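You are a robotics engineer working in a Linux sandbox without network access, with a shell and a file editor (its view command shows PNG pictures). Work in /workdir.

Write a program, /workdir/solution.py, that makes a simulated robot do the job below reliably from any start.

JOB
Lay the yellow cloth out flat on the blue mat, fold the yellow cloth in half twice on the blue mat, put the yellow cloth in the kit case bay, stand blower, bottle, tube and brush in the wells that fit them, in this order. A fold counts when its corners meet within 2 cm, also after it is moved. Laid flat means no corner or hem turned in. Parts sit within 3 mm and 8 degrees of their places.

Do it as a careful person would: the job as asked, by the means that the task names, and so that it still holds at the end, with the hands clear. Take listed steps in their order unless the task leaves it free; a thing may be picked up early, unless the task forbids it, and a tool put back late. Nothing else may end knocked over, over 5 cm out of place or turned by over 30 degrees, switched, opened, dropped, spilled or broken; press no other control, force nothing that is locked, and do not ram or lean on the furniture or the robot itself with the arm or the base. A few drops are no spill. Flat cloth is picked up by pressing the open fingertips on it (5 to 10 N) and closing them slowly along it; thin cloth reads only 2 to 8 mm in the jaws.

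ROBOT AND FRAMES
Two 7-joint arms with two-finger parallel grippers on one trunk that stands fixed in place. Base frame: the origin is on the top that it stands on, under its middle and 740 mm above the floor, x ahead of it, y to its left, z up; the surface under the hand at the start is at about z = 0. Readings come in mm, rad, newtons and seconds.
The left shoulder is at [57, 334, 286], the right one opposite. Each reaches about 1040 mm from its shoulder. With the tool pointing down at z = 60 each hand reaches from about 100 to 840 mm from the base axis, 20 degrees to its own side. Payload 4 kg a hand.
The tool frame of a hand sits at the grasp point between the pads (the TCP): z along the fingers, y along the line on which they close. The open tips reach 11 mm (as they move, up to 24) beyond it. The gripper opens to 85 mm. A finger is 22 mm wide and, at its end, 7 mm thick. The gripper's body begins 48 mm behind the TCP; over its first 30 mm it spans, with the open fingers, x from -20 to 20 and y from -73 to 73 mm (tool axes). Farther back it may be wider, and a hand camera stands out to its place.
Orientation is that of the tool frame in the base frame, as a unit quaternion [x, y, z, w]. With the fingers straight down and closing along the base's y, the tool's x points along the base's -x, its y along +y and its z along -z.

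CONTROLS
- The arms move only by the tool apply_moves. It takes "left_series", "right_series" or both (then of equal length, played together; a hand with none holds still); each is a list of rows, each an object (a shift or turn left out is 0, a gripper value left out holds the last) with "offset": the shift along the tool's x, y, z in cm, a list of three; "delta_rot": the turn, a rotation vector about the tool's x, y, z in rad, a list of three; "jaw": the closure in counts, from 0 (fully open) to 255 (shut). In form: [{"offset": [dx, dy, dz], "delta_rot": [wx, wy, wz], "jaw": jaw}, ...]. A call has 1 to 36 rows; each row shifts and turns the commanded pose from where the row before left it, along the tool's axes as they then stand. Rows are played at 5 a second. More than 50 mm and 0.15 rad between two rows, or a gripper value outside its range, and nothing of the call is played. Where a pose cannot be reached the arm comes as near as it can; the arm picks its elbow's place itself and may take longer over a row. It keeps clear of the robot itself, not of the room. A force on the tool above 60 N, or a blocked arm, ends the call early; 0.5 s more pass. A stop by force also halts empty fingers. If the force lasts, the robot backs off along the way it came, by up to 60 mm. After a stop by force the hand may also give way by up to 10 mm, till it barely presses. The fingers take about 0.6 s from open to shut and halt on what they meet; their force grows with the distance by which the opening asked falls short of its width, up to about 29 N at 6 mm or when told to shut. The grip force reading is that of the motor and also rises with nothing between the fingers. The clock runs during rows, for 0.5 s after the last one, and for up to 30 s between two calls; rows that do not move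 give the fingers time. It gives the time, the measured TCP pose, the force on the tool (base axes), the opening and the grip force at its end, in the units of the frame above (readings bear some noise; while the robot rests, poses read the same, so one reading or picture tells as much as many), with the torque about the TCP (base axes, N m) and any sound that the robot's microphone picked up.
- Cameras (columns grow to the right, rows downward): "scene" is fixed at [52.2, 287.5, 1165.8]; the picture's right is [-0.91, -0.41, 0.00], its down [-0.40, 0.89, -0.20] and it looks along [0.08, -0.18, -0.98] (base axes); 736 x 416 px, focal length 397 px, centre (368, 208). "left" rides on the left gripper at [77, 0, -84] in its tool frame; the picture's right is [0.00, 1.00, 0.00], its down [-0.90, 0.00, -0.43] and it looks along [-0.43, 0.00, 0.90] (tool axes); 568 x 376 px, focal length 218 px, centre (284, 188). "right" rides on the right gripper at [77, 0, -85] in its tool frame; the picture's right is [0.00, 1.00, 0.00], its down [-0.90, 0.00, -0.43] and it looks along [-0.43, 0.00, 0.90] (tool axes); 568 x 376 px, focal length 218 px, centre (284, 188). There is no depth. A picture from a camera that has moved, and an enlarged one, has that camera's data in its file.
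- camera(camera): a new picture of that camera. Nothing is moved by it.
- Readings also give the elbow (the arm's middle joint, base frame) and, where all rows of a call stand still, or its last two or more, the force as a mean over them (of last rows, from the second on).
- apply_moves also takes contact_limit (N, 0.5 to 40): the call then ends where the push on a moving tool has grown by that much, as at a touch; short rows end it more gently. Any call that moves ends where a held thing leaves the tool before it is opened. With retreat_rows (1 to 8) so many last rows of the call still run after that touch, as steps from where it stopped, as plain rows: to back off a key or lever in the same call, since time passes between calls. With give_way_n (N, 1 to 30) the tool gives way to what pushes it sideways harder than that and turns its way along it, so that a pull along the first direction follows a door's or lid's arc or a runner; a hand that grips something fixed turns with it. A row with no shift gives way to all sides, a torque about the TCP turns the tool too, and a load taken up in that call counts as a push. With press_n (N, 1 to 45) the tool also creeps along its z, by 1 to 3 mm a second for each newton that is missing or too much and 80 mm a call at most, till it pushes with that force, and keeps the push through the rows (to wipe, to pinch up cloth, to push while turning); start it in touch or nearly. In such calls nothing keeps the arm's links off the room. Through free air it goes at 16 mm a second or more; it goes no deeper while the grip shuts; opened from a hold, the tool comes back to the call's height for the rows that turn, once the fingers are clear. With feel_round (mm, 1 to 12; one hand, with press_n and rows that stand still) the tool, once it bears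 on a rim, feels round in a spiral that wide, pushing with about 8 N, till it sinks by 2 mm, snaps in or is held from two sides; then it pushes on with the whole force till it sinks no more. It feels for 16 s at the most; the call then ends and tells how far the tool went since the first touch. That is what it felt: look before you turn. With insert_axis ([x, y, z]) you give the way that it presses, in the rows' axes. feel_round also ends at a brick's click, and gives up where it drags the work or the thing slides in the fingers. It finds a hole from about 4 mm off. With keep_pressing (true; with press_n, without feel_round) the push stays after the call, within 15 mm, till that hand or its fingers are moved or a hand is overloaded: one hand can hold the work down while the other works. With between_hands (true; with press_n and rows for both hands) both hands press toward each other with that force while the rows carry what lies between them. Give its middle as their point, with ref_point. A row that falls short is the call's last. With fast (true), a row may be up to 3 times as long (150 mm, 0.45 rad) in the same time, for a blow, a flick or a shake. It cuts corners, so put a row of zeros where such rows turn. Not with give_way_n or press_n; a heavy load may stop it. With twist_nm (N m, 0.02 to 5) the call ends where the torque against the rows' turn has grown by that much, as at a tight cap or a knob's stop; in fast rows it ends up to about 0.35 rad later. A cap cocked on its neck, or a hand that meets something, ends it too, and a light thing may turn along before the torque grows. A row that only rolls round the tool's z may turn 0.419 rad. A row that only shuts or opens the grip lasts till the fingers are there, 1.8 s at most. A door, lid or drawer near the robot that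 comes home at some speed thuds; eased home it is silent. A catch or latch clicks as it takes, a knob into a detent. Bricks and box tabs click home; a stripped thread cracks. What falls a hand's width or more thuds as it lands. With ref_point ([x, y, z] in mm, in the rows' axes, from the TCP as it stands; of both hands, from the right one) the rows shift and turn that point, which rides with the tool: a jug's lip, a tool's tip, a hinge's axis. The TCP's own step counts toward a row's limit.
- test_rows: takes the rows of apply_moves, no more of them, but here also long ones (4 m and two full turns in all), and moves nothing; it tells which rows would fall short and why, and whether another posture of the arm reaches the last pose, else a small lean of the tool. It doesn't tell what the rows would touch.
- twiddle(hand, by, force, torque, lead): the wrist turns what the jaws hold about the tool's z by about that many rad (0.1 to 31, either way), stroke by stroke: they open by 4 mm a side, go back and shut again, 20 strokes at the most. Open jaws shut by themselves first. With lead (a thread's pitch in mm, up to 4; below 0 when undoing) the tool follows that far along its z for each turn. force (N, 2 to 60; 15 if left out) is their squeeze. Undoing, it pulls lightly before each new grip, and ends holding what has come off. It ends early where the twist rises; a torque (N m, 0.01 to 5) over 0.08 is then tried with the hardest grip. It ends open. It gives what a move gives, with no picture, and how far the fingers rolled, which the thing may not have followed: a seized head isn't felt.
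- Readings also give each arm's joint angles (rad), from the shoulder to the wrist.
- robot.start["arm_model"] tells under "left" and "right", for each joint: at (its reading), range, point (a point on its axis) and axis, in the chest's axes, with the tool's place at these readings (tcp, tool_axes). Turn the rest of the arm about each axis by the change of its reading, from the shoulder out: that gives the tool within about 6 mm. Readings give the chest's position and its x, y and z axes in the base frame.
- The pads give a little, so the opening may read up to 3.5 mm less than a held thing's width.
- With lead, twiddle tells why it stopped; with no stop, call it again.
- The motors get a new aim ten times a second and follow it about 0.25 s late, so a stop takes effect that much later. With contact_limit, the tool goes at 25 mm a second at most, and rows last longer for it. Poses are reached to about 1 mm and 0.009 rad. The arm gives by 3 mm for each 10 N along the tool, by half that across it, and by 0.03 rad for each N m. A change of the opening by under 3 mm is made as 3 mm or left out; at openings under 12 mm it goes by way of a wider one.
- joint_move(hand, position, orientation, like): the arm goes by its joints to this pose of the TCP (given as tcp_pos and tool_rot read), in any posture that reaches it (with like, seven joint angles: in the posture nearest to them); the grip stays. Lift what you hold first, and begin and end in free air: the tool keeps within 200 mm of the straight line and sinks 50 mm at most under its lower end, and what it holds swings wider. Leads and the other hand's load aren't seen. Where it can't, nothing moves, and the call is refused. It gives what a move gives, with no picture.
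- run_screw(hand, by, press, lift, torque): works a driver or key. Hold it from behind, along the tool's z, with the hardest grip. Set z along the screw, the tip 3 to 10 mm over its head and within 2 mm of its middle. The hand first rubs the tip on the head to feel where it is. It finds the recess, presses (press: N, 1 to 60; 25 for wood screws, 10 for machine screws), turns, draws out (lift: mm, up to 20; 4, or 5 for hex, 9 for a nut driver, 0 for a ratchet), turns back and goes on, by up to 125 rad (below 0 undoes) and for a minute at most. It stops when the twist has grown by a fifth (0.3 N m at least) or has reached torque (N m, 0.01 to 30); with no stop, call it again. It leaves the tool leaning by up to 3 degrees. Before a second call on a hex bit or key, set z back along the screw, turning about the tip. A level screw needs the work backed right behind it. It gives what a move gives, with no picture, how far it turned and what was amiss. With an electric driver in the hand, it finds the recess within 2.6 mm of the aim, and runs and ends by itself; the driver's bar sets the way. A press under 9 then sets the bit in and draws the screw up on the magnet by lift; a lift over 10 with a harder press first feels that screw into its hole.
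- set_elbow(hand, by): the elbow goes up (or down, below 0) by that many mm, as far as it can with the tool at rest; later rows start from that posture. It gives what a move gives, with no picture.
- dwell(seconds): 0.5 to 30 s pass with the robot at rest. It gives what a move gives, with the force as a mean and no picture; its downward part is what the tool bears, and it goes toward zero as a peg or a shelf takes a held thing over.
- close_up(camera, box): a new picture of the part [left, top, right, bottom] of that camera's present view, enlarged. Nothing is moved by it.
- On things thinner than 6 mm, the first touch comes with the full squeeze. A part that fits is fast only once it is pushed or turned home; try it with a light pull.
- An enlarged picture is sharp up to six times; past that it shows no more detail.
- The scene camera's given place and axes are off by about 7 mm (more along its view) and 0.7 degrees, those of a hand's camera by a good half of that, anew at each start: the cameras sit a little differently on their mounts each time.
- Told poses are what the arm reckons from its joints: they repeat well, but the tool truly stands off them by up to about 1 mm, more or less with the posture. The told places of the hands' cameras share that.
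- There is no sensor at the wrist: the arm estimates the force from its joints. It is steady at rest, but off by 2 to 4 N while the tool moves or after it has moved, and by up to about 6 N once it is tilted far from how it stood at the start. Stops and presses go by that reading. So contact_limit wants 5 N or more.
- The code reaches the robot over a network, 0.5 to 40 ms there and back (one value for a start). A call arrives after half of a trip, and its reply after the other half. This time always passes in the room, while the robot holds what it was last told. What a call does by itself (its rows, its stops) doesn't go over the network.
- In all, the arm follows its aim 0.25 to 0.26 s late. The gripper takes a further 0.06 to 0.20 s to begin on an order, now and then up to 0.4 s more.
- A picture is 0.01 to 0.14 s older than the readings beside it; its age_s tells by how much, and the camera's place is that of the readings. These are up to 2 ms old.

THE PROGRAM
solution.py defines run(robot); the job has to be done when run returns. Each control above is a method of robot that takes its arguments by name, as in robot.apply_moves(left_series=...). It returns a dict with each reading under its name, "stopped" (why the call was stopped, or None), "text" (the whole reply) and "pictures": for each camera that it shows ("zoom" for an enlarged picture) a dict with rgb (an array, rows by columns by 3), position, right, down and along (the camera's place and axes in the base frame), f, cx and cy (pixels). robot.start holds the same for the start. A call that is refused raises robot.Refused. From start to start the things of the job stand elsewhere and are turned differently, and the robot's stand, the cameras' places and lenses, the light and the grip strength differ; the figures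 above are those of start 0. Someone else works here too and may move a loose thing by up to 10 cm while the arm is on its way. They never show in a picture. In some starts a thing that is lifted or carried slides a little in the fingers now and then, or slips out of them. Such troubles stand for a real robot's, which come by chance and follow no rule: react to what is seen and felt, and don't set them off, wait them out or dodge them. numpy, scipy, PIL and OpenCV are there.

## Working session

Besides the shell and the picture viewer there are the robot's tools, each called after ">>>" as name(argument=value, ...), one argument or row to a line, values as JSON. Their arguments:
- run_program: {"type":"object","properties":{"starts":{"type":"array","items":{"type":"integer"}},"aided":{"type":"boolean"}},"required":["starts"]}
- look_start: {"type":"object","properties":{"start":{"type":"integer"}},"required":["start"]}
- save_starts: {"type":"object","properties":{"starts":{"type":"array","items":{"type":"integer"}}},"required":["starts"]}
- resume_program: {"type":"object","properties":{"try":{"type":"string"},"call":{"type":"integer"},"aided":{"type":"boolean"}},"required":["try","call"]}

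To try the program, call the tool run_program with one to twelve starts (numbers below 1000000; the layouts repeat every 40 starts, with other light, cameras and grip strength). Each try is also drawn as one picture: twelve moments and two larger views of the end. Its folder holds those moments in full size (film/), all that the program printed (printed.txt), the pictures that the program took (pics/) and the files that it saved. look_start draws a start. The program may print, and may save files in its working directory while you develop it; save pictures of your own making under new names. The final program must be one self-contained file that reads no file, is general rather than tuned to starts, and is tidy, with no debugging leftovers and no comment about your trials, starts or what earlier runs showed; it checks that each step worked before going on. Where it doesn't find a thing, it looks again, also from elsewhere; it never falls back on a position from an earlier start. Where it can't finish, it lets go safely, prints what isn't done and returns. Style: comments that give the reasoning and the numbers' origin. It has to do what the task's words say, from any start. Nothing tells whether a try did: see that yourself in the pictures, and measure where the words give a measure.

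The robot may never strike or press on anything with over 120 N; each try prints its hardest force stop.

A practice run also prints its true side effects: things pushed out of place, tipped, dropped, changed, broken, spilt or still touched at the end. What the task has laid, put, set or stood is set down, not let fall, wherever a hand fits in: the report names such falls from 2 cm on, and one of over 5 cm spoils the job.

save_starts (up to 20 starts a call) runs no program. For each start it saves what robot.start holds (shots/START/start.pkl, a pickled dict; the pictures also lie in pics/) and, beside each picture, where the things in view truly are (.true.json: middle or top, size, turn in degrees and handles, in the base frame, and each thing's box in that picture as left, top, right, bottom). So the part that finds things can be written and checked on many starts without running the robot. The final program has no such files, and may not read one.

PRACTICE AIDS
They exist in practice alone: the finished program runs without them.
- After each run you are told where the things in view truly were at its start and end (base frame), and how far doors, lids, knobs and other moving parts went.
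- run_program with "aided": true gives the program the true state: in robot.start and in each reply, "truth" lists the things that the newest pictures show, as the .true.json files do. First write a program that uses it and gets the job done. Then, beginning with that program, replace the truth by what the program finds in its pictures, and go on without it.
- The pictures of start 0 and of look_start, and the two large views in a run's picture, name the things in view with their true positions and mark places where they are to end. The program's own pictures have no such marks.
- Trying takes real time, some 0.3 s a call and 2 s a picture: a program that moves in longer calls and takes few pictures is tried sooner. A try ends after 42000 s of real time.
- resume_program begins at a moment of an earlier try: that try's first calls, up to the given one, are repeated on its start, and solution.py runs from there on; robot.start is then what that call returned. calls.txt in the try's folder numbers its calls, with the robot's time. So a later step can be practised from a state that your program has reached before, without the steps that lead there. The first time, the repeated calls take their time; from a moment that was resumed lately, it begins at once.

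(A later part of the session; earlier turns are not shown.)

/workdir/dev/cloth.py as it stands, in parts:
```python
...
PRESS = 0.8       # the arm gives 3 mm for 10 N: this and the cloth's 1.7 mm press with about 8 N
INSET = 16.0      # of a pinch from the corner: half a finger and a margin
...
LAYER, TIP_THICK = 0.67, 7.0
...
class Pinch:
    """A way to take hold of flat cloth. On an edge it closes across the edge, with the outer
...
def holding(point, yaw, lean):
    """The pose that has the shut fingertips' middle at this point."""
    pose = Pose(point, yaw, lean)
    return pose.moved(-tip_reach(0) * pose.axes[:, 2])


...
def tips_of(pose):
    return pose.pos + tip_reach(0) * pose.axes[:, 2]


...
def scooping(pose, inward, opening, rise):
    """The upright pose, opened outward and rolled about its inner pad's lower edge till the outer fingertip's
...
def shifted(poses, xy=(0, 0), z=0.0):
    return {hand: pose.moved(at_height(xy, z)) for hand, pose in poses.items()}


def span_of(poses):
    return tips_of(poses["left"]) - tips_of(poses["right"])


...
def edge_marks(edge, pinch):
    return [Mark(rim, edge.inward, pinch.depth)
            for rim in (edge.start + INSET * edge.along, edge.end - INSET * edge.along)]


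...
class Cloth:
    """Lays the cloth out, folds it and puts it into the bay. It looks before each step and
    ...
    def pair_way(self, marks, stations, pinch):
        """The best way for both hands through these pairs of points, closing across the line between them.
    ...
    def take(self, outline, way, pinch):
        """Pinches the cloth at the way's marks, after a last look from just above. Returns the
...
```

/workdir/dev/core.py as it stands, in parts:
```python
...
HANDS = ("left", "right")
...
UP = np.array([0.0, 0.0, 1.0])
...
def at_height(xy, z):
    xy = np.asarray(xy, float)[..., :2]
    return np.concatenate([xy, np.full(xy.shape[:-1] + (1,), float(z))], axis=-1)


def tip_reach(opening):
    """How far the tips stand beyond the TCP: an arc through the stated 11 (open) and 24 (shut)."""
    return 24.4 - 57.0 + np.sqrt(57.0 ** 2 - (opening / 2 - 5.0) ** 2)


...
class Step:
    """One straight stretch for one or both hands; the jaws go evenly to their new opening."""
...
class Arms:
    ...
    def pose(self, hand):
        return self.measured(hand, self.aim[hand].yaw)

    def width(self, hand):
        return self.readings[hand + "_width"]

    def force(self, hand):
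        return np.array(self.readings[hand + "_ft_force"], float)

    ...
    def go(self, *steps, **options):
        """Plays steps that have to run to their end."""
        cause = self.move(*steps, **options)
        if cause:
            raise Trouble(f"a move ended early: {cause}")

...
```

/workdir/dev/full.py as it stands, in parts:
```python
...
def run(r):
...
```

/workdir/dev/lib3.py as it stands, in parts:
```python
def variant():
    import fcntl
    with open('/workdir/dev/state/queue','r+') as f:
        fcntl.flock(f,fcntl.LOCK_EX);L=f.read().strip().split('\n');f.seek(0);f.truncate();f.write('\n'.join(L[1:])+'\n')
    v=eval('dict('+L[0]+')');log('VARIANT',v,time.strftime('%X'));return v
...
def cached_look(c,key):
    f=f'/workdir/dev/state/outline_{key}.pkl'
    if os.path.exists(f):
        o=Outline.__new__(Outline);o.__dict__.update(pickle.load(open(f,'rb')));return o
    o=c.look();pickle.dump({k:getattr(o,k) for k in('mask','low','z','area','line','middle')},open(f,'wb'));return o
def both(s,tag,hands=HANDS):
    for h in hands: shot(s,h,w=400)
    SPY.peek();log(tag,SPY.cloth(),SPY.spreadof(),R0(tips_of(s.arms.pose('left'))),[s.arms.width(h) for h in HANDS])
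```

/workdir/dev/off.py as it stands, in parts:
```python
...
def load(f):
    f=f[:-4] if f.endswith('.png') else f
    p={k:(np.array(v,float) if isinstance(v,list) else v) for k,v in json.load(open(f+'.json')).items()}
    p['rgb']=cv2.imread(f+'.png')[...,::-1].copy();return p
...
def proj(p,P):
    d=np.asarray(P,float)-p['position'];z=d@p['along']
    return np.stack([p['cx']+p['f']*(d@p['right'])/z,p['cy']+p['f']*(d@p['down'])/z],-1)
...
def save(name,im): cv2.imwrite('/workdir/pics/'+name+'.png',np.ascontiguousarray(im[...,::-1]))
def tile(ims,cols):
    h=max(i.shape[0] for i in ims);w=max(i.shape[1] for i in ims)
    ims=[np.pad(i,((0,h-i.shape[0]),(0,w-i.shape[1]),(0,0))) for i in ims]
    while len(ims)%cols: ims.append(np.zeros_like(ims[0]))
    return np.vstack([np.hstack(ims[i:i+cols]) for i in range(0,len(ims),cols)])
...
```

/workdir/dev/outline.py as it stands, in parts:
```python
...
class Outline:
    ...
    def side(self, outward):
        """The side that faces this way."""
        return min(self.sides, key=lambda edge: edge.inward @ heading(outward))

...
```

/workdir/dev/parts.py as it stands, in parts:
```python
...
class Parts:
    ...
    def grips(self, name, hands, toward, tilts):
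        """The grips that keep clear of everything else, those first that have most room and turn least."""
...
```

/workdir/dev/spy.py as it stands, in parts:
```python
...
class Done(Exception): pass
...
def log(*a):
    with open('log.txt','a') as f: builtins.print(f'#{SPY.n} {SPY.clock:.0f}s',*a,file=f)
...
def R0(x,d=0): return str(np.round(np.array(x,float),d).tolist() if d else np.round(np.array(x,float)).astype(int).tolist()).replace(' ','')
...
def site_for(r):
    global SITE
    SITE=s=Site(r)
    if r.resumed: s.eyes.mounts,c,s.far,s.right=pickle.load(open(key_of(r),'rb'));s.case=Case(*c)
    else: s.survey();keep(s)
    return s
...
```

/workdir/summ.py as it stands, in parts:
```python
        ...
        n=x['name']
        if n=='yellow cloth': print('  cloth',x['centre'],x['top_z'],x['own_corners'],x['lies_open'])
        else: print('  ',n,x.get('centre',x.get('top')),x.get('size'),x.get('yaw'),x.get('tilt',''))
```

View /workdir/runs/035_start11/side.png

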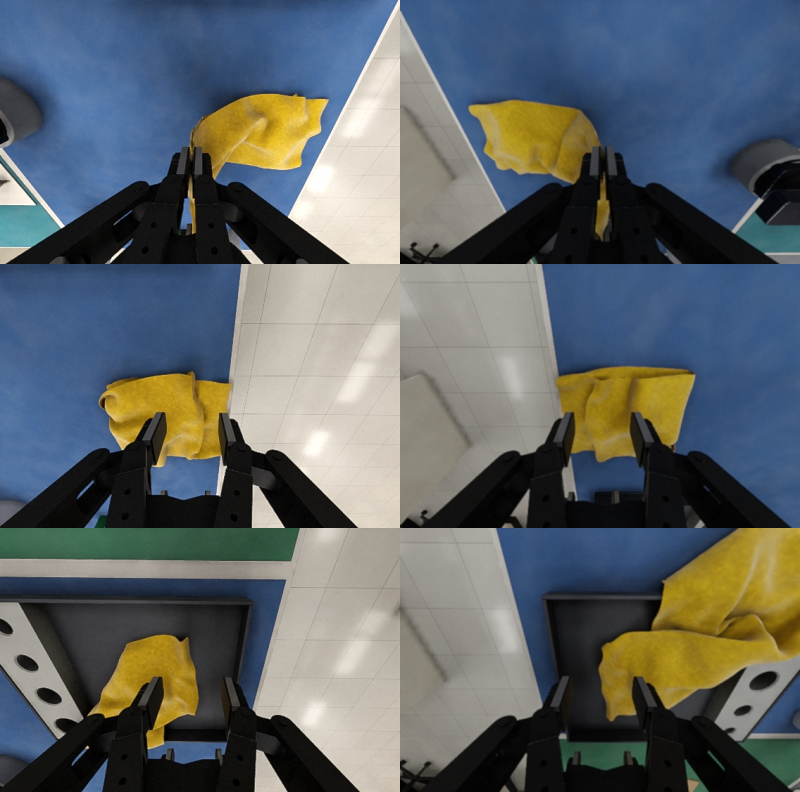

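```bash
cd /workdir; cut -c1-200 runs/044_start11/log.txt | head -40; cut -c1-200 runs/046_start11/log.txt; cat dev/e22.py; tail -5 runs/047_start0/calls.txt | cut -c1-200; head -c 600 runs/047_start0/printed.txt
```

```text
#4 368s VARIANT {'rounds': 4} 05:24:27
#16 376s look o00
#16 376s sides [[310,312],[313,313]] 7.7 303 1.013 True
#16 376s STAGE 1 [[194,-217,1],[200,97,1],[504,99,1],[503,-211,1]] top 11 open 0.99 
#16 376s fold 1 1
#19 379s way 4 [(1, 0), (1, 0), (0, 0), (0, 0)]
#20 379s shift [1,0] 0.99
#21 379s shift [0,0] 0.98
#22 395s pinch [1.9, 1.9]
#24 398s hanging [1.9, 1.9] MISS1 12
#38 413s look o01
#38 413s sides [[152,153],[318,312]] 5.8 149 0.505 True
#38 413s STAGE 2 [[199,-66,1],[205,-63,1],[519,-62,4],[509,-64,2]] top 15 open 0.51 MISS1 10
#38 413s fold 2 359 False
#38 413s fold 2 179 True
#41 420s way 30 [(272, -5), (-268, -5), (269, -5), (-271, -5)]
#42 420s shift [0,-2] 0.98
#43 420s shift [0,1] 0.98
#45 431s scoop [3.5, 2.6]
#46 431s scooped [[204,-68,1],[210,-65,1],[483,-53,19],[483,-54,6]] top 25 open 0.46 MISS1 13
#51 439s open [[204,-69,1],[210,-66,1],[227,-60,16],[230,-59,13]] top 19 open 0.26 MISS1 7 MISS2 30 [217,65,8] [56.0, 57.0]
#55 442s swept [[204,-69,1],[210,-66,1],[217,-59,10],[213,-62,14]] top 17 open 0.26 MISS1 7 MISS2 19 [164,66,71] [56.0, 57.0]
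#59 449s unwind left 139
#60 456s unwind right 133
#69 466s look o02
#69 466s sides [[157,155],[157,157]] 3.9 151 0.258 True
#69 466s STAGE 3 [[204,-69,1],[210,-66,1],[217,-59,10],[213,-62,14]] top 17 open 0.26 MISS1 7 MISS2 19
#69 466s stow 180 False
#69 466s stow -90 False
#69 466s stow 90 False
#69 466s spread 147 faces -178 to 180
#72 475s way 30 [(272, -5), (-268, -5), (270, -5), (-270, -5)]
#73 475s shift [0,-2] 0.98
#74 475s shift [-1,2] 0.99
#75 480s pinch [1.9, 1.9]
#77 486s hanging [1.9, 1.9] MISS1 9
#83 501s unwind left 116
#92 511s look o03
#92 511s sides [[153,156],[314,315]] 7.5 141 0.506 True
#92 511s STAGE 0 [[525,-122,1],[531,-118,2],[219,-127,10],[220,-130,9]] top 12 open 0.49 MISS1 7
#4 413s VARIANT {'sweeps': [(0, 8), (-40, 8), (-80, 8), (-115, 8), (0, 5.5), (-40, 5.5)]} 05:51:40
#7 420s way 30 [(270, -5), (-270, -5), (272, -5), (-268, -3)]
#8 420s shift [0,0] 0.99
#9 420s shift [0,3] 0.99
#11 431s scoop [3.2, 10.2]
#12 431s scooped [[482,-9,6],[202,-15,3],[199,-11,1],[483,-7,10]] top 28 open 0.47 MISS1 5
#14 437s landed [[240,-10,9],[202,-13,3],[200,-7,1],[240,-8,12]] top 32 open 0.26 MISS1 7 MISS2 41 [239,-23,11] [3.2, 10.2]
#16 439s open [[224,-9,19],[201,-14,2],[198,-7,1],[220,-8,19]] top 19 open 0.26 MISS1 8 MISS2 32 [212,-24,8] [60.2, 60.2]
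#21 446s swept 0 8 [[212,-8,15],[201,-14,2],[198,-7,1],[211,-6,15]] top 17 open 0.26 MISS1 8 MISS2 20
#25 450s swept -40 8 [[212,-8,15],[200,-14,2],[198,-7,1],[211,-6,15]] top 17 open 0.26 MISS1 7 MISS2 20
#29 454s swept -80 8 [[212,-8,15],[200,-14,2],[198,-7,1],[211,-6,15]] top 17 open 0.26 MISS1 7 MISS2 20
#33 459s swept -115 8 [[212,-8,15],[200,-14,2],[198,-7,1],[211,-6,15]] top 17 open 0.26 MISS1 7 MISS2 20
#37 463s swept 0 5.5 [[210,-9,14],[200,-14,2],[197,-8,1],[209,-7,14]] top 15 open 0.26 MISS1 7 MISS2 18
#41 468s swept -40 5.5 [[210,-9,14],[200,-14,2],[197,-8,1],[209,-7,14]] top 15 open 0.26 MISS1 7 MISS2 18
def flip(c,o,V):
    s,a=c.site,c.arms
    pinch=Pinch(V.get('w',42),bite=-6,layers=2);depth=pinch.depth
    edge,goal=o.side(0),o.side(180);marks=edge_marks(edge,pinch);pts=np.array([m.point for m in marks]);out=-goal.inward
    span=np.linalg.norm(pts[0]-pts[1])-1;mid=goal.middle+(depth+V.get('short',5))*goal.inward
    end=at_height(np.array([mid+k*span/2*goal.along for k in(1,-1)]),0)
    st=[pts+(1-np.cos(t))/2*(end-pts)+V.get('h',85)*np.sin(t)*UP for t in np.radians([0,20,45,70,90,110,135,155,172,180])]
    way=c.pair_way(marks,st,pinch,-90)
    poses,widths=c.take(o,way,pinch)
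    if min(widths.values())<0.3 or V.get('only'): both(s,'fail');raise Done()
    path=way.poses[1:];E=path[-1];z=V.get('z',10);zs=V.get('zs',8)
    a.go(*(Step(p,speed=90) for p in path[:-1]),Step(shifted(E,z=z),speed=40),Step(rows=2));both(s,'landed',())
    w=60;drop=tip_reach(w)-tip_reach(0)
    a.go(Step(shifted(E,(w/2-3)*out,z+drop/3),dict.fromkeys(HANDS,w),rows=6),Step(rows=3));both(s,'open')
    a.go(Step(shifted(E,(w/2-3)*out,zs+drop),speed=35),Step(shifted(E,(w/2+depth+10)*out,zs+drop),speed=35),Step(shifted(E,(w/2+depth+14)*out,70)),Step(rows=2));both(s,'swept')
def stow2(c,outline):
    s=c.site;case,edge,depth=s.case,outline.side(0),SCOOP_FOUR.depth
    way=c.trailing_way(edge_marks(edge,SCOOP_FOUR),SCOOP_FOUR,bearing(-edge.inward),CLOTH/2-depth+12,case.place(BAY_MIDDLE+[CLOTH/4-depth,0]),case.turn,135)
    poses,widths=c.take(outline,way,SCOOP_FOUR);both(s,'scooped',())
    end=c.trail(way,poses);c.unscoop(end,heading(case.turn),SCOOP_FOUR,4);both(s,'stowed')
@guarded
def run(r):
    V=variant();s=site_for(r);c=Cloth(s);o=cached_look(c,'strip11');flip(c,o,V)
    if V.get('stow') and cdist(SPY.corners(),SPY.corners()).max()<25:
        c.stage=STRIP;o=c.look();log('STAGE',c.stage_of(o));stow2(c,o)
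664 1003.3 s apply_moves
665 1003.3 s camera
666 1003.3 s camera
667 1003.5 s close_up
668 1003.8 s close_up
Trouble("the tube couldn't be stood in its well") 1003s stages 001230000000 troubles 7
```

```bash
cd /workdir; for s in 1 6 7 8 9 10; do echo "== $s"; grep -E "sides|STAGE|spread |corner|snatch|PRINT" runs/047_start$s/log.txt | awk '/sides/{s=$4" "$5" "$6" "$7} /STAGE/{printf "%s %s open %s |", $2, s, $9; print ""} /spread /{printf "   spread %s>%s",$6,$8} /corner/{printf "   corner"} /snatch/{printf " sn%s",$NF} /PRINT/{printf " !"}' | cut -c1-130 | head -14; done
```

```text
== 1
103s [[86,104],[250,251]] 38.9 49 0.239 open 0.24 |
   corner sn0.0 sn2.4217s [[261,128],[367,294]] 52.9 81 0.571 open 0.56 |
   spread -68>0257s [[236,187],[319,227]] 28.3 193 0.581 open 0.58 |
   spread 86>180298s [[302,300],[289,316]] 14.4 279 0.947 open 0.92 |
   spread 3>0327s [[300,306],[309,310]] 20.0 278 0.969 open 0.94 |
   spread -177>180356s [[315,297],[300,314]] 12.9 280 0.973 open 0.96 |
   corner sn2.0449s [[197,227],[299,309]] 13.9 182 0.667 open 0.66 |
   spread 173>180   spread -104>180491s [[186,240],[309,323]] 12.9 179 0.694 open 0.68 |
   spread 96>180535s [[197,244],[313,307]] 14.8 180 0.703 open 0.69 |
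   spread -13>0563s [[299,298],[310,304]] 18.5 288 0.958 open 0.93 |
   spread -5>0592s [[312,300],[306,307]] 18.6 287 0.978 open 0.95 |
   spread 5>0623s [[313,299],[306,310]] 18.1 286 0.979 open 0.96 |
   spread 2>0 ! ! ! ! ! ! !
== 6
102s [[123,101],[145,247]] 35.3 26 0.201 open 0.22 |
   corner   corner sn0.0 sn2.4224s [[167,176],[292,368]] 67.7 4 0.384 open 0.4 |
   spread 170>180   corner sn2.8337s [[212,108],[213,404]] 40.4 2 0.402 open 0.42 |
   corner sn2.0438s [[334,140],[213,297]] 49.4 83 0.526 open 0.52 |
   spread 175>180   spread -2>0   spread -2>0 !483s [[343,150],[197,297]] 45.5 183 0.526 open 0.52 |
   spread -8>0   corner   corner sn2.4608s [[150,236],[294,308]] 23.3 146 0.579 open 0.57 |
   spread -11>0636s [[307,295],[308,304]] 13.4 281 0.958 open 0.93 |
   spread 178>180672s [[302,310],[314,309]] 12.3 290 0.994 open 0.96 |
   spread -1>0700s [[310,305],[311,306]] 12.2 290 0.987 open 0.97 |
   spread 2>0729s [[312,298],[311,308]] 11.2 296 0.984 open 0.96 |
   spread -3>0758s [[315,299],[312,304]] 11.9 293 0.983 open 0.96 |
   spread 178>180788s [[303,305],[306,311]] 12.4 292 0.977 open 0.95 |
   spread 1>0 !
== 7
104s [[117,97],[216,286]] 35.1 12 0.254 open 0.27 |
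   corner sn2.8208s [[226,50],[364,465]] 95.4 0 0.371 open 0.38 |
   corner sn2.0289s [[191,284],[322,265]] 20.0 166 0.708 open 0.69 |
   spread -23>0326s [[306,260],[312,311]] 11.9 259 0.914 open 0.89 |
   spread 88>180   spread -86>180386s [[253,277],[307,311]] 9.0 239 0.854 open 0.82 |
   spread -9>0416s [[273,300],[311,309]] 10.9 275 0.93 open 0.91 |
   spread -1>0444s [[270,314],[311,311]] 16.7 268 0.941 open 0.91 |
   spread -176>180478s [[256,314],[300,316]] 9.5 257 0.911 open 0.88 |
   spread 87>180   spread -5>0532s [[275,318],[312,312]] 12.4 260 0.96 open 0.94 |
   spread 92>180574s [[309,311],[312,310]] 12.9 294 1.001 open 0.98 |
   spread 86>180613s [[317,288],[313,313]] 11.0 281 0.983 open 0.95 |
   corner sn2.0721s [[189,287],[318,308]] 24.8 175 0.753 open 0.72 |
   spread 170>180 ! ! ! ! ! ! !
== 8
124s [[101,43],[249,279]] 27.3 18 0.19 open 0.21 |
   spread -162>180   corner sn1.9242s [[135,175],[352,397]] 89.4 24 0.539 open 0.53 |
   corner sn1.9328s [[181,289],[314,288]] 16.1 198 0.728 open 0.7 |
   spread 174>180368s [[203,273],[309,317]] 9.5 208 0.773 open 0.75 |
   spread -9>0397s [[309,307],[301,318]] 17.8 282 0.985 open 0.95 |
   spread -2>0427s [[307,300],[301,317]] 28.8 269 0.964 open 0.93 |
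   spread -178>180460s [[97,211],[373,337]] 38.4 20 0.514 open 0.51 |
   corner sn0.0 sn1.9561s [[317,197],[302,217]] 30.5 3 0.459 open 0.47 |
   spread -82>0 !578s [[316,197],[302,216]] 29.5 3 0.459 open 0.47 |
   spread -82>0 !595s [[317,195],[302,218]] 30.0 2 0.459 open 0.47 |
   spread -82>0 !613s [[317,195],[303,219]] 30.2 1 0.459 open 0.47 |
   spread -82>0 !632s [[317,197],[301,216]] 30.1 3 0.459 open 0.47 |
   spread -82>0 ! ! ! ! ! ! ! !
== 9
101s [[78,100],[220,228]] 20.2 36 0.208 open 0.22 |
   spread 154>180144s [[257,128],[240,255]] 51.1 32 0.373 open 0.37 |
   spread -47>0179s [[259,238],[300,293]] 38.2 166 0.745 open 0.74 |
   spread -90>180221s [[306,310],[313,305]] 19.6 284 0.986 open 0.96 |
   spread 0>0250s [[299,315],[308,309]] 12.6 278 0.981 open 0.94 |
   spread -90>180 !289s [[90,145],[280,272]] 64.4 21 0.295 open 0.3 |
   corner sn2.3377s [[220,170],[335,163]] 43.2 107 0.443 open 0.44 |
   corner sn2.1459s [[149,279],[289,331]] 26.7 121 0.639 open 0.62 |
   spread -28>0491s [[312,297],[307,309]] 29.7 264 0.964 open 0.93 |
   spread -91>180 !540s [[60,173],[173,212]] 40.1 29 0.211 open 0.22 |
   corner sn2.1626s [[128,276],[452,201]] 36.3 3 0.541 open 0.53 |
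   spread -32>0656s [[316,297],[306,310]] 26.6 277 0.976 open 0.94 |
   spread -92>180   spread -178>180 ! ! !
== 10
95s [[106,64],[243,214]] 53.8 2 0.17 open 0.19 |
   corner sn2.0186s [[207,121],[325,388]] 65.6 8 0.438 open 0.44 |
   spread 25>0   corner sn2.0280s [[246,189],[404,128]] 30.2 91 0.472 open 0.47 |
   corner sn3.3370s [[140,54],[288,375]] 14.7 0 0.283 open 0.3 |
   corner sn0.0   corner !483s [[139,124],[163,169]] 13.1 114 0.225 open 0.24 |
   spread -60>0521s [[246,208],[308,298]] 8.5 193 0.715 open 0.7 |
   spread -85>180562s [[232,262],[314,307]] 9.5 215 0.798 open 0.78 |
   spread -97>180606s [[237,248],[305,314]] 8.6 229 0.786 open 0.76 |
   corner sn6.4690s [[230,277],[297,315]] 17.9 250 0.813 open 0.79 |
   spread -5>0723s [[316,302],[311,309]] 23.5 272 0.99 open 0.96 |
   spread 0>0753s [[311,302],[312,308]] 22.7 268 0.981 open 0.95 |
   spread -1>0   spread -89>0796s [[303,312],[316,303]] 21.2 272 0.983 open 0.96 |
   spread 90>180 ! ! ! ! ! !
```

```bash
cd /workdir; cat dev/outline.py
```

```text
# ---------------------------------------------------------------- the cloth's outline

CLOTH = 310.0  # its side, measured when it lies flat


@dataclass(frozen=True, eq=False)
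class Edge:
    """A straight stretch of the outline, with the cloth on its left."""
    start: np.ndarray
    end: np.ndarray

    @property
    def length(self):
        return float(np.linalg.norm(self.end - self.start))

    @property
    def along(self):
        return unit(self.end - self.start)

    @property
    def inward(self):
        return left_of(self.along)

    @property
    def middle(self):
        return (self.start + self.end) / 2


@dataclass(frozen=True, eq=False)
class Corner:
    """Where two straight stretches meet; gap is how far the outline stays short of that point."""
    tip: np.ndarray
    before: Edge
    after: Edge
    gap: float

    @property
    def angle(self):
        return 180.0 - wrap(bearing(self.after.along) - bearing(self.before.along))

    @property
    def inward(self):
        return unit(self.after.along - self.before.along)


def fit_line(points):
    middle = points.mean(axis=0)
    along = np.linalg.svd(points - middle, full_matrices=False)[2][0]
    return middle, along * np.sign(along @ (points[-1] - points[0]))


def meeting(first, second):
    """Where two lines, each a point and a direction, cross."""
    (p, u), (q, v) = first, second
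    return p + u * ((q - p) @ left_of(v)) / (u @ left_of(v) or 1e-9)


def largest_patch(cover):
    """The largest patch of a plan with 1 mm cells, and its border: anticlockwise, a point each mm."""
    labels, count = ndimage.label(ndimage.binary_opening(cover > 0.5))
    areas = np.bincount(labels.ravel())[1:]
    if count == 0 or areas.max() < 1500:
        raise Trouble("the yellow cloth wasn't found")
    mask = ndimage.binary_fill_holes(labels == 1 + np.argmax(areas))
    contours, _ = cv2.findContours(mask.astype(np.uint8), cv2.RETR_EXTERNAL, cv2.CHAIN_APPROX_NONE)
    line = ndimage.gaussian_filter1d(max(contours, key=len)[:, 0, ::-1].astype(float), 1.5, axis=0, mode="wrap")
    if cv2.contourArea(line.astype(np.float32), oriented=True) < 0:
        line = line[::-1]
    line = np.vstack([line, line[:1]])
    way = np.concatenate([[0], np.cumsum(np.linalg.norm(np.diff(line, axis=0), axis=1))])
    return mask, np.column_stack([np.interp(np.arange(0, way[-1], 1.0), way, line[:, axis]) for axis in (0, 1)])


def sharp_bends(line):
    """Where a border turns outward by over 35 degrees between the 12 mm before and the 12 mm after."""
    back, ahead = line - np.roll(line, 12, axis=0), np.roll(line, -12, axis=0) - line
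    bend = wrap(np.degrees(np.arctan2(ahead[:, 1], ahead[:, 0]) - np.arctan2(back[:, 1], back[:, 0])))
    return np.flatnonzero((bend > 35) & (bend == ndimage.maximum_filter1d(bend, 21, mode="wrap")))


class Outline:
    """The cloth's footprint. Raised folds seem to cover more than they do, each view in another
    direction, so a spot counts only if all views that show it are yellow there."""

    def __init__(self, views, low, high, z=1.0):
        points = at_height(grid(low, high, 1.0), z)
        seen = np.array([view.shows(points) & view.clear_of_hand(points) for view in views])
        yellow = np.array([view.sample(view.colours["yellow"], points) for view in views])
        self.mask, line = largest_patch(np.where(seen, yellow, 1.0).min(axis=0) * seen.any(axis=0))
        self.views, self.low, self.z, self.area = views, np.array(low, float), z, float(self.mask.sum())
        self.line, self.middle = self.low + line, self.low + np.argwhere(self.mask).mean(axis=0)

    def covers(self, xy):
        cells = np.round(np.asarray(xy) - self.low).astype(int)
        inside = np.all((cells >= 0) & (cells < self.mask.shape), axis=-1)
        cells = np.clip(cells, 0, np.array(self.mask.shape) - 1)
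        return inside & self.mask[cells[..., 0], cells[..., 1]]

    def run_from(self, index, way, play=1.0):
        """The outline from a tip on, forward (way 1) or back (-1), for as long as it is straight."""
        points = self.line[(index + way * np.arange(5, 340)) % len(self.line)]
        for count in range(16, len(points), 4):
            middle, along = fit_line(points[:count])
            if np.abs((points[:count] - middle) @ left_of(along)).max() > play * (1.5 + 0.015 * count):
                return points[:max(count - int(9 * play), 12)]
        return points

    def rim(self, point, inward):
        """How far inward of this point the cloth begins, over the width of a finger."""
        depths = np.arange(-14, 15)
        spots = point + np.arange(-8, 9, 4)[:, None, None] * left_of(inward) + depths[:, None] * inward
        return float(np.median(depths[0] - 0.5 + np.sum(~self.covers(spots), axis=1)))

    @cached_property
    def corners(self):
        """The outline's sharp outward bends."""
        corners = []
        for index in sharp_bends(self.line):
            runs = [self.run_from(index, way) for way in (-1, 1)]
            # Near the tip an edge is followed more closely than by the line through all of it.
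            before, after = (fit_line(run[:40]) for run in runs)
            if abs(before[1] @ left_of(after[1])) > 0.3:
                tip = meeting(before, after)
                corners.append(Corner(tip, Edge(runs[0][-1], tip), Edge(tip, runs[1][-1]),
                                      float(np.linalg.norm(self.line - tip, axis=1).min())))
        return corners

    def stray(self, edge):
        """How far the outline strays from a straight edge."""
        return cdist(np.linspace(edge.start, edge.end, 40), self.line).min(axis=1).max()

    @property
    def square_corners(self):
        return [corner for corner in self.corners if abs(corner.angle - 90) < 20 and corner.gap < 7
                and min(corner.before.length, corner.after.length) > 25]

    @cached_property
    def hems(self):
        """Whole sides of the cloth that lie free between two square corners, each with its flaws in mm."""
        hems = []
        for first, second in itertools.permutations(self.square_corners, 2):
            edge = Edge(first.tip, second.tip)
            if (abs(edge.length - CLOTH) < 25 and self.stray(edge) < 25
                    and min(first.after.along @ edge.along, second.before.along @ edge.along) > 0.93):
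                hems.append((edge, abs(edge.length - CLOTH) + first.gap + second.gap
                             + (abs(first.angle - 90) + abs(second.angle - 90)) / 2))
        return hems

    @cached_property
    def hem_parts(self):
        """The fairly straight stretches that begin at a square corner."""
        parts = []
        for corner in self.square_corners:
            index = np.argmin(np.linalg.norm(self.line - corner.tip, axis=1))
            parts += [Edge(self.run_from(index, -1, 2)[-1], corner.tip), Edge(corner.tip, self.run_from(index, 1, 2)[-1])]
        return parts

    @cached_property
    def sides(self):
        """The four straight lines that fit the outline best, as edges in anticlockwise order."""
        box = cv2.boxPoints(cv2.minAreaRect(self.line.astype(np.float32))).astype(float)
        box = box[np.argsort([bearing(point - self.middle) for point in box])]
        ends = [int(np.argmin(np.linalg.norm(self.line - point, axis=1))) for point in box]
        lines = []
        for first, last in zip(ends, np.roll(ends, -1)):
            count = (last - first) % len(self.line)
            lines.append(fit_line(np.roll(self.line, -first, axis=0)[count // 12:max(count - count // 12, 2)]))
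        tips = [meeting(lines[i - 1], lines[i]) for i in range(4)]
        return [Edge(tips[i - 1], tips[i]) for i in range(4)]

    @property
    def side_pairs(self):
        """The lengths of the opposite sides."""
        return [(self.sides[first].length, self.sides[first + 2].length) for first in (0, 1)]

    @property
    def least_reach(self):
        """The shortest distance between the outline's four tips; a hem that is tucked under shortens it."""
        tips = np.array([self.line[np.argmax(self.line @ (edge.start - self.middle))] for edge in self.sides])
        return np.linalg.norm(tips - np.roll(tips, 1, axis=0), axis=1).min()

    def side(self, outward):
        """The side that faces this way."""
        return min(self.sides, key=lambda edge: edge.inward @ heading(outward))

    def shift_in(self, view, point):
        """How far the cloth round this point has shifted in a new, closer view; None if it isn't there."""
        half, play = 30, 14
        near = grid(point - half, point + half + 0.5, 1.0)
        wide = at_height(grid(point - half - play, point + half + play + 0.5, 1.0), self.z)
        seen = (view.shows(wide) & view.clear_of_hand(wide, 0.08)).astype(np.float32)
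        signs = seen * (2 * view.sample(view.colours["yellow"], wide) - 1)
        known = (2.0 * self.covers(near) - 1).astype(np.float32)
        agree = (cv2.matchTemplate(signs, known, cv2.TM_CCORR)
                 / np.maximum(cv2.matchTemplate(seen, np.ones_like(known), cv2.TM_CCORR), 0.4 * known.size))
        shifts = grid((-play, -play), (play + 1, play + 1), 1.0)
        best = np.unravel_index(np.argmax(agree - 0.002 * np.linalg.norm(shifts, axis=-1)), agree.shape)
        log('shift', R0(shifts[best]), round(float(agree[best]), 2))
        return shifts[best] if agree[best] > 0.7 and np.abs(shifts[best]).max() < play else None
```

```bash
cd /workdir; cat dev/off.py | head -34; sed -n 1,130p dev/vision.py
```

```text
import json,cv2,numpy as np,glob
def load(f):
    f=f[:-4] if f.endswith('.png') else f
    p={k:(np.array(v,float) if isinstance(v,list) else v) for k,v in json.load(open(f+'.json')).items()}
    p['rgb']=cv2.imread(f+'.png')[...,::-1].copy();return p
def truth(s): return {t['name']:t for t in json.load(open(f'/workdir/shots/{s}/pics/000_scene.true.json'))['things']}
def proj(p,P):
    d=np.asarray(P,float)-p['position'];z=d@p['along']
    return np.stack([p['cx']+p['f']*(d@p['right'])/z,p['cy']+p['f']*(d@p['down'])/z],-1)
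def samp(p,P):
    m=proj(p,P).astype(np.float32)-.5
    return cv2.remap(p['rgb'],m[...,0],m[...,1],cv2.INTER_CUBIC)
def save(name,im): cv2.imwrite('/workdir/pics/'+name+'.png',np.ascontiguousarray(im[...,::-1]))
def tile(ims,cols):
    h=max(i.shape[0] for i in ims);w=max(i.shape[1] for i in ims)
    ims=[np.pad(i,((0,h-i.shape[0]),(0,w-i.shape[1]),(0,0))) for i in ims]
    while len(ims)%cols: ims.append(np.zeros_like(ims[0]))
    return np.vstack([np.hstack(ims[i:i+cols]) for i in range(0,len(ims),cols)])
def code(*names):
    g={'__name__':'__main__'}
    exec('\n'.join(open(f'/workdir/dev/{n}.py').read() for n in names),g);return g
def draw_outline(G,o,half=190,scale=1.5,k=0,centre=None):
    c=o.middle if centre is None else centre
    pts=G['grid'](c-half,c+half,1/scale)[::-1,::-1]
    im=np.ascontiguousarray(samp(dict(position=o.views[k].position,right=o.views[k].axes[:,0],down=o.views[k].axes[:,1],along=o.views[k].axes[:,2],f=o.views[k].f,cx=o.views[k].centre[0],cy=o.views[k].centre[1],rgb=o.views[k].picture['rgb']),G['at_height'](pts,1)))
    px=lambda p:tuple(int(round(v)) for v in((pts[0,0]-p)*scale)[::-1])
    for p in o.line[::2]: cv2.circle(im,px(p),0,(255,255,255),1)
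    for q in o.corners:
        good=abs(q.angle-90)<15
        for e in(q.before,q.after): cv2.line(im,px(e.start),px(e.end),(255,0,0) if good else (0,255,0),1)
        cv2.putText(im,f'{q.angle:.0f} {q.before.length:.0f}/{q.after.length:.0f}',px(q.tip),0,.4,(255,255,255),1)
    return im,px
# ---------------------------------------------------------------- cameras


class View:
    """A picture with its camera. mount corrects the told place (mm) and axes (rad), in the camera's axes."""

    def __init__(self, camera, picture, mount, mat_hue=None):
        self.camera, self.picture, self.mat_hue = camera, picture, mat_hue
        told = np.column_stack([picture["right"], picture["down"], picture["along"]])
        self.axes = told @ Rotation.from_rotvec(mount[3:]).as_matrix()
        self.position = picture["position"] + told @ mount[:3]
        self.f, self.centre = picture["f"], np.array([picture["cx"], picture["cy"]])
        self.size = np.array(picture["rgb"].shape[1::-1])

    def project(self, points):
        local = (np.asarray(points, float) - self.position) @ self.axes
        return self.centre + self.f * local[..., :2] / np.maximum(local[..., 2:], 1.0)

    def on_plane(self, pixels, z):
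        flat = (np.asarray(pixels, float) - self.centre) / self.f
        rays = at_height(flat, 1.0) @ self.axes.T
        return (self.position + rays * (z - self.position[2]) / rays[..., 2:])[..., :2]

    def shows(self, points):
        pixels = self.project(points)
        return np.all((pixels > 1) & (pixels < self.size - 1), axis=-1)

    def clear_of_hand(self, points, gap=0.28):
        """Whether the fingers leave these points in sight. As slopes off the camera's axis, their
        tips begin 0.11 to 0.16 below it, and fully open they stand 0.28 to either side."""
        slopes = (self.project(points) - self.centre) / self.f
        return (slopes[..., 1] < 0.09) | (np.abs(slopes[..., 0]) < gap) & (slopes[..., 1] < 0.65)

    def sample(self, layer, points):
        """A layer's values at a 2-D array of points in the room; 0 outside the picture."""
        pixels = (self.project(points) - 0.5).astype(np.float32)
        return cv2.remap(layer.astype(np.float32), pixels[..., 0], pixels[..., 1], cv2.INTER_LINEAR)

    @cached_property
    def rgb(self):
        return cv2.GaussianBlur(self.picture["rgb"].astype(np.float32), (0, 0), 0.6)

    @cached_property
    def whiteness(self):
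        """The weakest channel: high on white and pale grey alone, low on all colours and on black."""
        return self.rgb.min(axis=2)

    @cached_property
    def hsv(self):
        return cv2.split(cv2.cvtColor(self.rgb / 255, cv2.COLOR_RGB2HSV))

    @cached_property
    def blue(self):
        hue, saturation, value = self.hsv
        return (hue > 190) & (hue < 250) & (saturation > 0.27) & (value > 0.07)

    @cached_property
    def colours(self):
        """Masks by hue, which holds under any light. The mat's own brightness parts pale from dark,
        and the bottle's cap is 8 degrees of hue off the mat."""
        hue, saturation, value = self.hsv
        lit, mat = value > 0.07, self.blue & (hue < (self.mat_hue or 215) + 5)
        level = np.median(value[mat]) if mat.sum() > 2000 else 0.55
        blue = self.blue & (value > 0.3 * level)
        return {"blue": blue,
                "cap": blue & ~mat,
                "yellow": (hue > 35) & (hue < 80) & (saturation > 0.33) & lit,
                "deep yellow": (hue > 35) & (hue < 70) & (saturation > 0.53) & lit,  # leaves out cardboard
                "red": ((hue > 335) | (hue < 11)) & (saturation > 0.45) & lit,
                "orange": (hue > 5) & (hue < 34) & (saturation > 0.5) & lit,
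                "green": (hue > 110) & (hue < 185) & (saturation > 0.4) & lit,
                "pale": (saturation < 0.27) & (value > 0.45 * level),
                "dark": ~blue & (value < 0.7 * level) & ((saturation < 0.45) | (value < 0.15))}


class Eyes:
    """Takes pictures, and keeps each camera's correction."""

    def __init__(self, robot, arms):
        self.robot, self.arms = robot, arms
        self.mounts = {hand: np.zeros(6) for hand in HANDS}
        self.first = robot.start["pictures"]
        self.first_pose = {hand: arms.pose(hand) for hand in HANDS}
        self.mat_hues = {}

    def view(self, camera, picture):
        return View(camera, picture, self.mounts[camera], self.mat_hues.get(camera))

    def expected(self, camera):
        """The camera's present geometry, without a new picture: a hand's camera rides with the tool."""
        picture = dict(self.first[camera])
        then, now = self.first_pose[camera], self.arms.pose(camera)
        turn = now.axes @ then.axes.T
        picture.update({axis: turn @ picture[axis] for axis in ("right", "down", "along")},
                       position=now.pos + turn @ (picture["position"] - then.pos))
        return self.view(camera, picture)

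    def look(self, camera, points=None):
        """A new picture; with points, enlarged to what it takes to show them."""
        if points is not None:
            whole = self.expected(camera)
            pixels = whole.project(np.reshape(points, (-1, 3)))
            low, high = (np.clip(bound, 0, whole.size) for bound in (pixels.min(axis=0), pixels.max(axis=0)))
            share = max(np.max((high - low) / whole.size), 1 / 6)  # no more detail past six times
            if share < 0.9:
                half = share * whole.size / 2
                middle = np.clip((low + high) / 2, half, whole.size - half)
                box = [int(round(edge)) for edge in (*(middle - half), *(middle + half))]
                return self.view(camera, self.robot.close_up(camera=camera, box=box)["pictures"]["zoom"])
        view = self.view(camera, self.robot.camera(camera=camera)["pictures"][camera])
        if camera not in self.mat_hues and view.blue.mean() > 0.1:
            view.mat_hue = self.mat_hues[camera] = float(np.median(view.hsv[0][view.blue]))
        return view


def grid(low, high, pitch):
    """Points over a rectangle of the table, as rows along x by columns along y."""
    return np.stack(np.meshgrid(*(np.arange(a, b, pitch) for a, b in zip(low, high)), indexing="ij"), axis=-1)


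def box_round(centre, half, low, high):
    """The eight corners of an upright box."""
    return np.array([at_height(centre[:2] + np.array(signs) * half, z)
                     for signs in itertools.product((-1, 1), repeat=2) for z in (low, high)])


# ---------------------------------------------------------------- the kit case and the mat

# Measured in rectified close-ups, from the case's middle, with x pointing from the wells to the bay.
CASE_HALF = np.array([148.0, 115.0])
```

```bash
cd /workdir; cat > dev/t21.py <<'E'
import sys,pickle,numpy as np,cv2
from off import *
def crop(run,k,which=None,half=55,w=300):
    d=pickle.load(open(f'/workdir/runs/{run}/o{k:02d}.pkl','rb'));t=d[-1];C=np.array(t['own_corners'])
    # worst corner: the one nearest to the centroid in plan
    i=np.argmin(np.linalg.norm(C[:,:2]-C[:,:2].mean(0),axis=1)+[np.linalg.norm(C[j,:2]-C[j-1,:2])+np.linalg.norm(C[j,:2]-C[(j+1)%4,:2]) for j in range(4)]) if which is None else which
    best=None
    for cam,p,m in d[:-1]:
        p={k2:(np.array(v) if isinstance(v,(list,tuple)) else v) for k2,v in p.items()};dist=np.linalg.norm(C[i]-p['position']);res=p['f']/dist
        u=proj(p,C[i]);h=half*res
        if h<u[0]+10 and u[0]<p['rgb'].shape[1]-h+10 and h<u[1]+10 and u[1]<p['rgb'].shape[0]-h+10 and (best is None or res>best[0]): best=(res,p,u,h)
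    if best is None: return np.zeros((w,w,3),np.uint8)
    res,p,u,h=best;M=np.array([[w/2/h,0,w/2-u[0]*w/2/h],[0,w/2/h,w/2-u[1]*w/2/h]])
    im=cv2.warpAffine(p['rgb'],M,(w,w),flags=cv2.INTER_CUBIC);cv2.circle(im,(w//2,w//2),4,(255,0,255),1)
    cv2.putText(im,f'{run[9:]}/{k} c{i} z{C[i,2]:.0f} {t["lies_open"]}',(2,14),0,.45,(255,255,255),1);return im
if __name__=='__main__':
    L=eval(sys.argv[1]);save('a',tile([crop(f'047_start{s}',k,w=250) for s,ks in L for k in ks],6))
E
cd dev; python3 t21.py "[(1,[4,5,6,10,11,12]),(6,[7,8,9,10,11,12]),(7,[4,6,7,9,10,11]),(9,[4,5,9,12]),(10,[10,12])]"
```

```text
(no output)
```

View /workdir/pics/a.png

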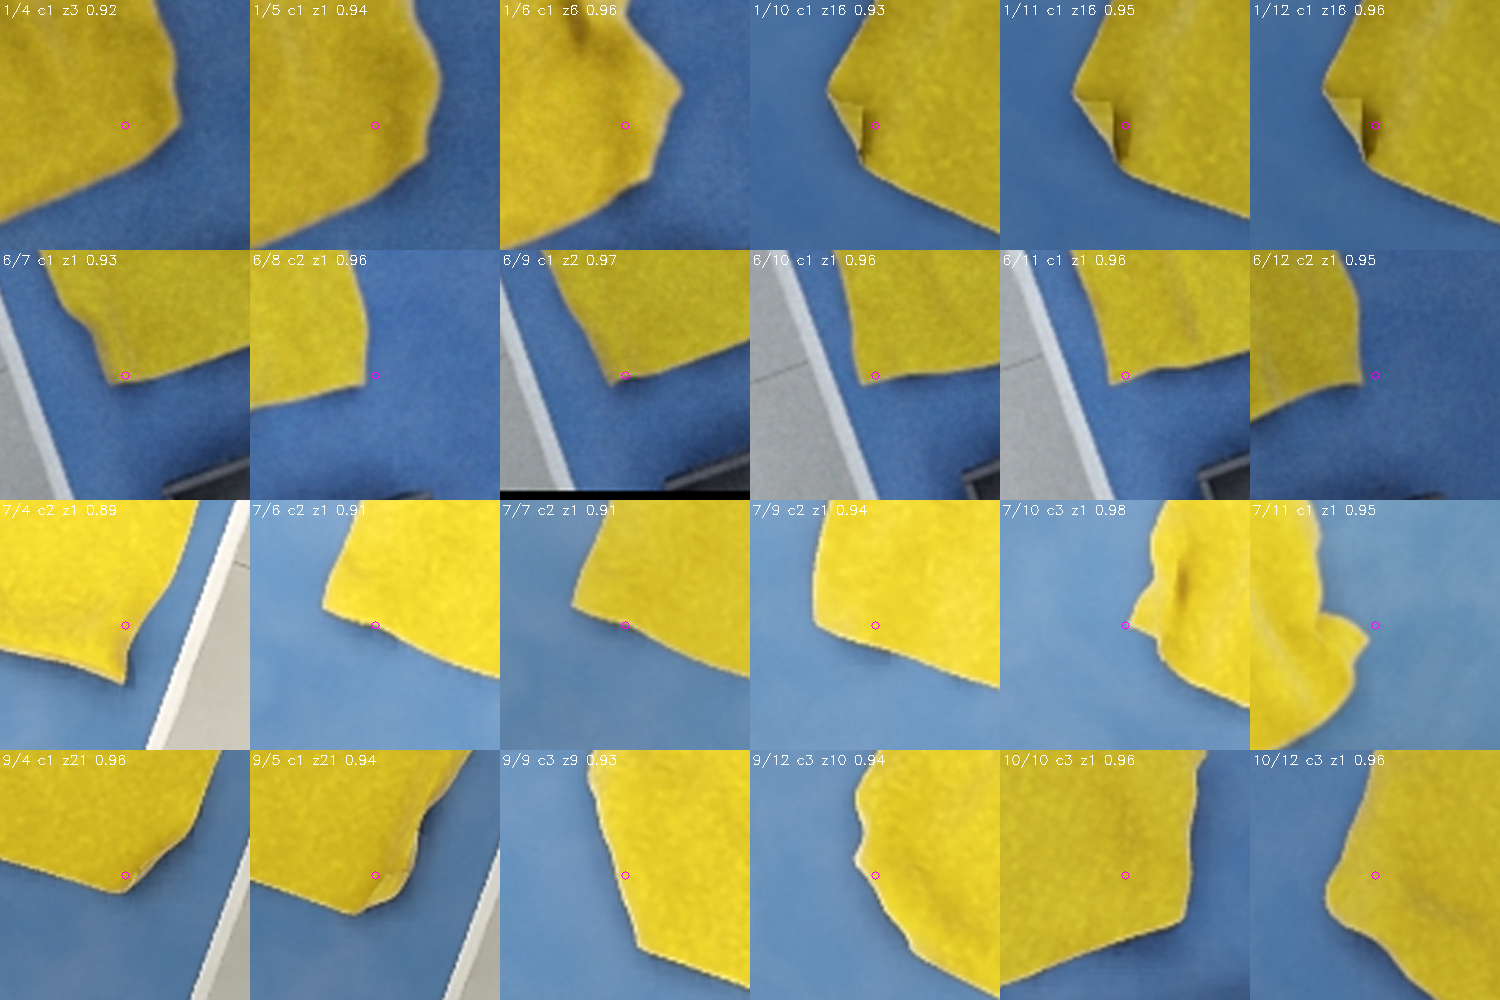

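```bash
cd /workdir
cat > dev/e27.py <<'E'
def both_scoop(c,poses,marks,pinch):
    a=c.arms;n=max(12,int(pinch.opening/4.5));openings=np.linspace(pinch.opening,0,n)
    rises=LAYER*pinch.layers+np.interp(openings,(0,pinch.opening-12,pinch.opening),(1.5,0.8,-0.1))
    up={h:holding(at_height(tips_of(p),-PRESS),p.yaw,(0,0)) for h,p in poses.items()}
    way=[{h:scooping(up[h],marks[h].inward,o,r) for h in HANDS} for o,r in zip(openings,rises)]
    a.go(Step(shifted(way[0],z=13),speed=120),Step(rows=2));log('apart',round(np.linalg.norm(span_of(up))),R0([a.pose(h).pos-a.aim[h].pos for h in HANDS],1),R0([a.pose(h).lean-a.aim[h].lean for h in HANDS],1))
    a.go(Step(way[0],speed=30),Step(rows=2),*(Step(p,dict.fromkeys(HANDS,o)) for p,o in zip(way[1:],openings[1:])),Step(rows=2),Step(shifted(up,z=7),speed=30),Step(rows=1))
    return {h:a.width(h) for h in HANDS}
def flip(c,o,V):
    global INSET
    s,a=c.site,c.arms;INSET=V.get('inset',8)
    pinch=Pinch(V.get('w',42),bite=-6,layers=2);depth=pinch.depth
    edge,goal=o.side(0),o.side(180);marks=edge_marks(edge,pinch);pts=np.array([m.point for m in marks]);out=-goal.inward
    span=np.linalg.norm(pts[0]-pts[1])-1;mid=goal.middle+(depth+V.get('short',2))*goal.inward
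    end=at_height(np.array([mid+k*span/2*goal.along for k in(1,-1)]),0)
    st=[pts+(1-np.cos(t))/2*(end-pts)+0.7*(155-depth)*np.sin(t)*UP for t in np.radians([0,20,45,70,90,110,135,155,172,180])]
    c.can_scoop=lambda *x:True;c.scoop=lambda *x:both_scoop(c,*x)
    way=c.pair_way(marks,st,pinch)
    poses,widths=c.take(o,way,pinch);both(s,'scooped',['left'])
    if min(widths.values())<0.3: raise Done()
    path=way.poses[1:];E=path[-1];z=V.get('z',10);zs=V.get('zs',6.5)
    a.go(*(Step(p,speed=90) for p in path[:-1]),Step(shifted(E,z=z),speed=40),Step(rows=2));both(s,'landed',())
    w=V.get('open',76);drop=tip_reach(w)-tip_reach(0)
    a.go(Step(shifted(E,(w/2-3)*out,z+drop/3),dict.fromkeys(HANDS,w),rows=7),Step(rows=3));both(s,'open',['left'])
    a.go(Step(shifted(E,(w/2-3)*out,zs+drop),speed=35),Step(shifted(E,(w/2+depth+10)*out,zs+drop),speed=35),Step(shifted(E,(w/2+depth+14)*out,50)),Step(rows=2));both(s,'swept',['left'])
    for back,t in V.get('press',()):
        at=(w/2+depth+3.5-back)*out
        a.go(Step(shifted(E,at,drop+30)),Step(shifted(E,at,drop-0.5),speed=30),Step(rows=2));log('F',R0([a.force(h)[2] for h in HANDS]))
        if t: s.robot.dwell(seconds=t)
        a.go(Step(shifted(E,at,50),speed=80),Step(rows=3));both(s,f'pressed {back} {t}',())
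    both(s,'end',['left'])
@guarded
def run(r):
    V=variant();s=site_for(r);c=Cloth(s);o=cached_look(c,'strip11');flip(c,o,V)
E
cat > dev/state/queue <<'E'
w=42,press=[(8,0),(8,15)]
w=56,press=[(8,0)]
w=72,press=[(8,0)]
E
./mk core vision survey outline hang cloth spy lib3 e27
```

```text
(no output)
```

>>> resume_program(
  try="020_start11",
  call=294,
  aided=true,
)

```text
start 11: the program ran to its end; ended at 438 s after 19 calls; force stops 0; side effects: oc cloth is still touched; picture: runs/048_start11/film.png
truly, at the start (base frame, mm): yellow cloth middle [256.0, -31.0, 16.0], its own corners [[302.0, -169.0, 1.0], [236.0, -82.0, 2.0], [288.0, 77.0, 1.0], [283.0, -52.0, 34.0]], 25% lying open; blue mat top [235.0, -40.0, 0.0], turned 90.0 degrees; kit case bay top [377.0, 260.0, 4.0], turned 90.0 degrees; air blower middle [179.0, -324.0, 58.0], turned -146.0 degrees; lens fluid bottle middle [153.0, -167.0, 40.0], turned 176.0 degrees; swab tube middle [273.0, -245.0, 40.0], turned -76.0 degrees; lens brush middle [294.0, -288.0, 37.0], turned 58.0 degrees; kit case middle [345.0, 260.0, 14.0], turned 90.0 degrees
truly, at the end (base frame, mm): yellow cloth middle [277.0, -84.0, 4.0], its own corners [[222.0, -14.0, 17.0], [202.0, -15.0, 2.0], [200.0, -8.0, 1.0], [213.0, -10.0, 18.0]], 25% lying open; blue mat top [235.0, -40.0, 0.0], turned 90.0 degrees; kit case bay top [377.0, 260.0, 4.0], turned 90.0 degrees; air blower middle [176.0, -381.0, 58.0], turned -146.0 degrees; lens fluid bottle middle [399.0, -365.0, 40.0], turned -93.0 degrees; swab tube middle [256.0, -364.0, 40.0], turned -46.0 degrees; lens brush middle [335.0, -378.0, 37.0], turned 58.0 degrees; kit case middle [345.0, 260.0, 14.0], turned 90.0 degrees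; leaflet middle [-181.0, -40.0, 133.0], turned -90.0 degrees
truly, parts that move: brown shipping box lid flap turns from 90 (shut) to 0 (open) degrees: 0 at the start, 0 to 0 on the way, 0 at the end; brown shipping box lid turns from 90 (shut) to 0 (open) degrees: 0 at the start, 0 to 0 on the way, 0 at the end; brown shipping box right lid wing turns from 90 (shut) to 0 (open) degrees: 0 at the start, 0 to 0 on the way, 0 at the end; brown shipping box left lid wing turns from 90 (shut) to 0 (open) degrees: 0 at the start, 0 to 0 on the way, 0 at the end
Trouble('a move ended early: right hand out of reach, approached as far as the arm can: row 3 (row 3: joint 4, 7 at its end (1 is at the shoulder); sh 438s stages  troubles 0
```

>>> resume_program(
  try="020_start11",
  call=294,
  aided=true,
)

```text
start 11: the program ran to its end; ended at 436 s after 19 calls; force stops 0; side effects: oc cloth is still touched; picture: runs/049_start11/film.png
truly, at the start (base frame, mm): yellow cloth middle [256.0, -31.0, 16.0], its own corners [[302.0, -169.0, 1.0], [236.0, -82.0, 2.0], [288.0, 77.0, 1.0], [283.0, -52.0, 34.0]], 25% lying open; blue mat top [235.0, -40.0, 0.0], turned 90.0 degrees; kit case bay top [377.0, 260.0, 4.0], turned 90.0 degrees; air blower middle [179.0, -324.0, 58.0], turned -146.0 degrees; lens fluid bottle middle [153.0, -167.0, 40.0], turned 176.0 degrees; swab tube middle [273.0, -245.0, 40.0], turned -76.0 degrees; lens brush middle [294.0, -288.0, 37.0], turned 58.0 degrees; kit case middle [345.0, 260.0, 14.0], turned 90.0 degrees
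truly, at the end (base frame, mm): yellow cloth middle [281.0, -80.0, 4.0], its own corners [[236.0, -15.0, 26.0], [201.0, -14.0, 3.0], [199.0, -7.0, 2.0], [217.0, -8.0, 17.0]], 26% lying open; blue mat top [235.0, -40.0, 0.0], turned 90.0 degrees; kit case bay top [377.0, 260.0, 4.0], turned 90.0 degrees; air blower middle [176.0, -381.0, 58.0], turned -146.0 degrees; lens fluid bottle middle [399.0, -365.0, 40.0], turned -93.0 degrees; swab tube middle [256.0, -364.0, 40.0], turned -46.0 degrees; lens brush middle [335.0, -378.0, 37.0], turned 58.0 degrees; kit case middle [345.0, 260.0, 14.0], turned 90.0 degrees; leaflet middle [-181.0, -40.0, 133.0], turned -90.0 degrees
Trouble('a move ended early: right hand out of reach, approached as far as the arm can: row 4 (row 4: joint 4 at its end (1 is at the shoulder); short 436s stages  troubles 0
```

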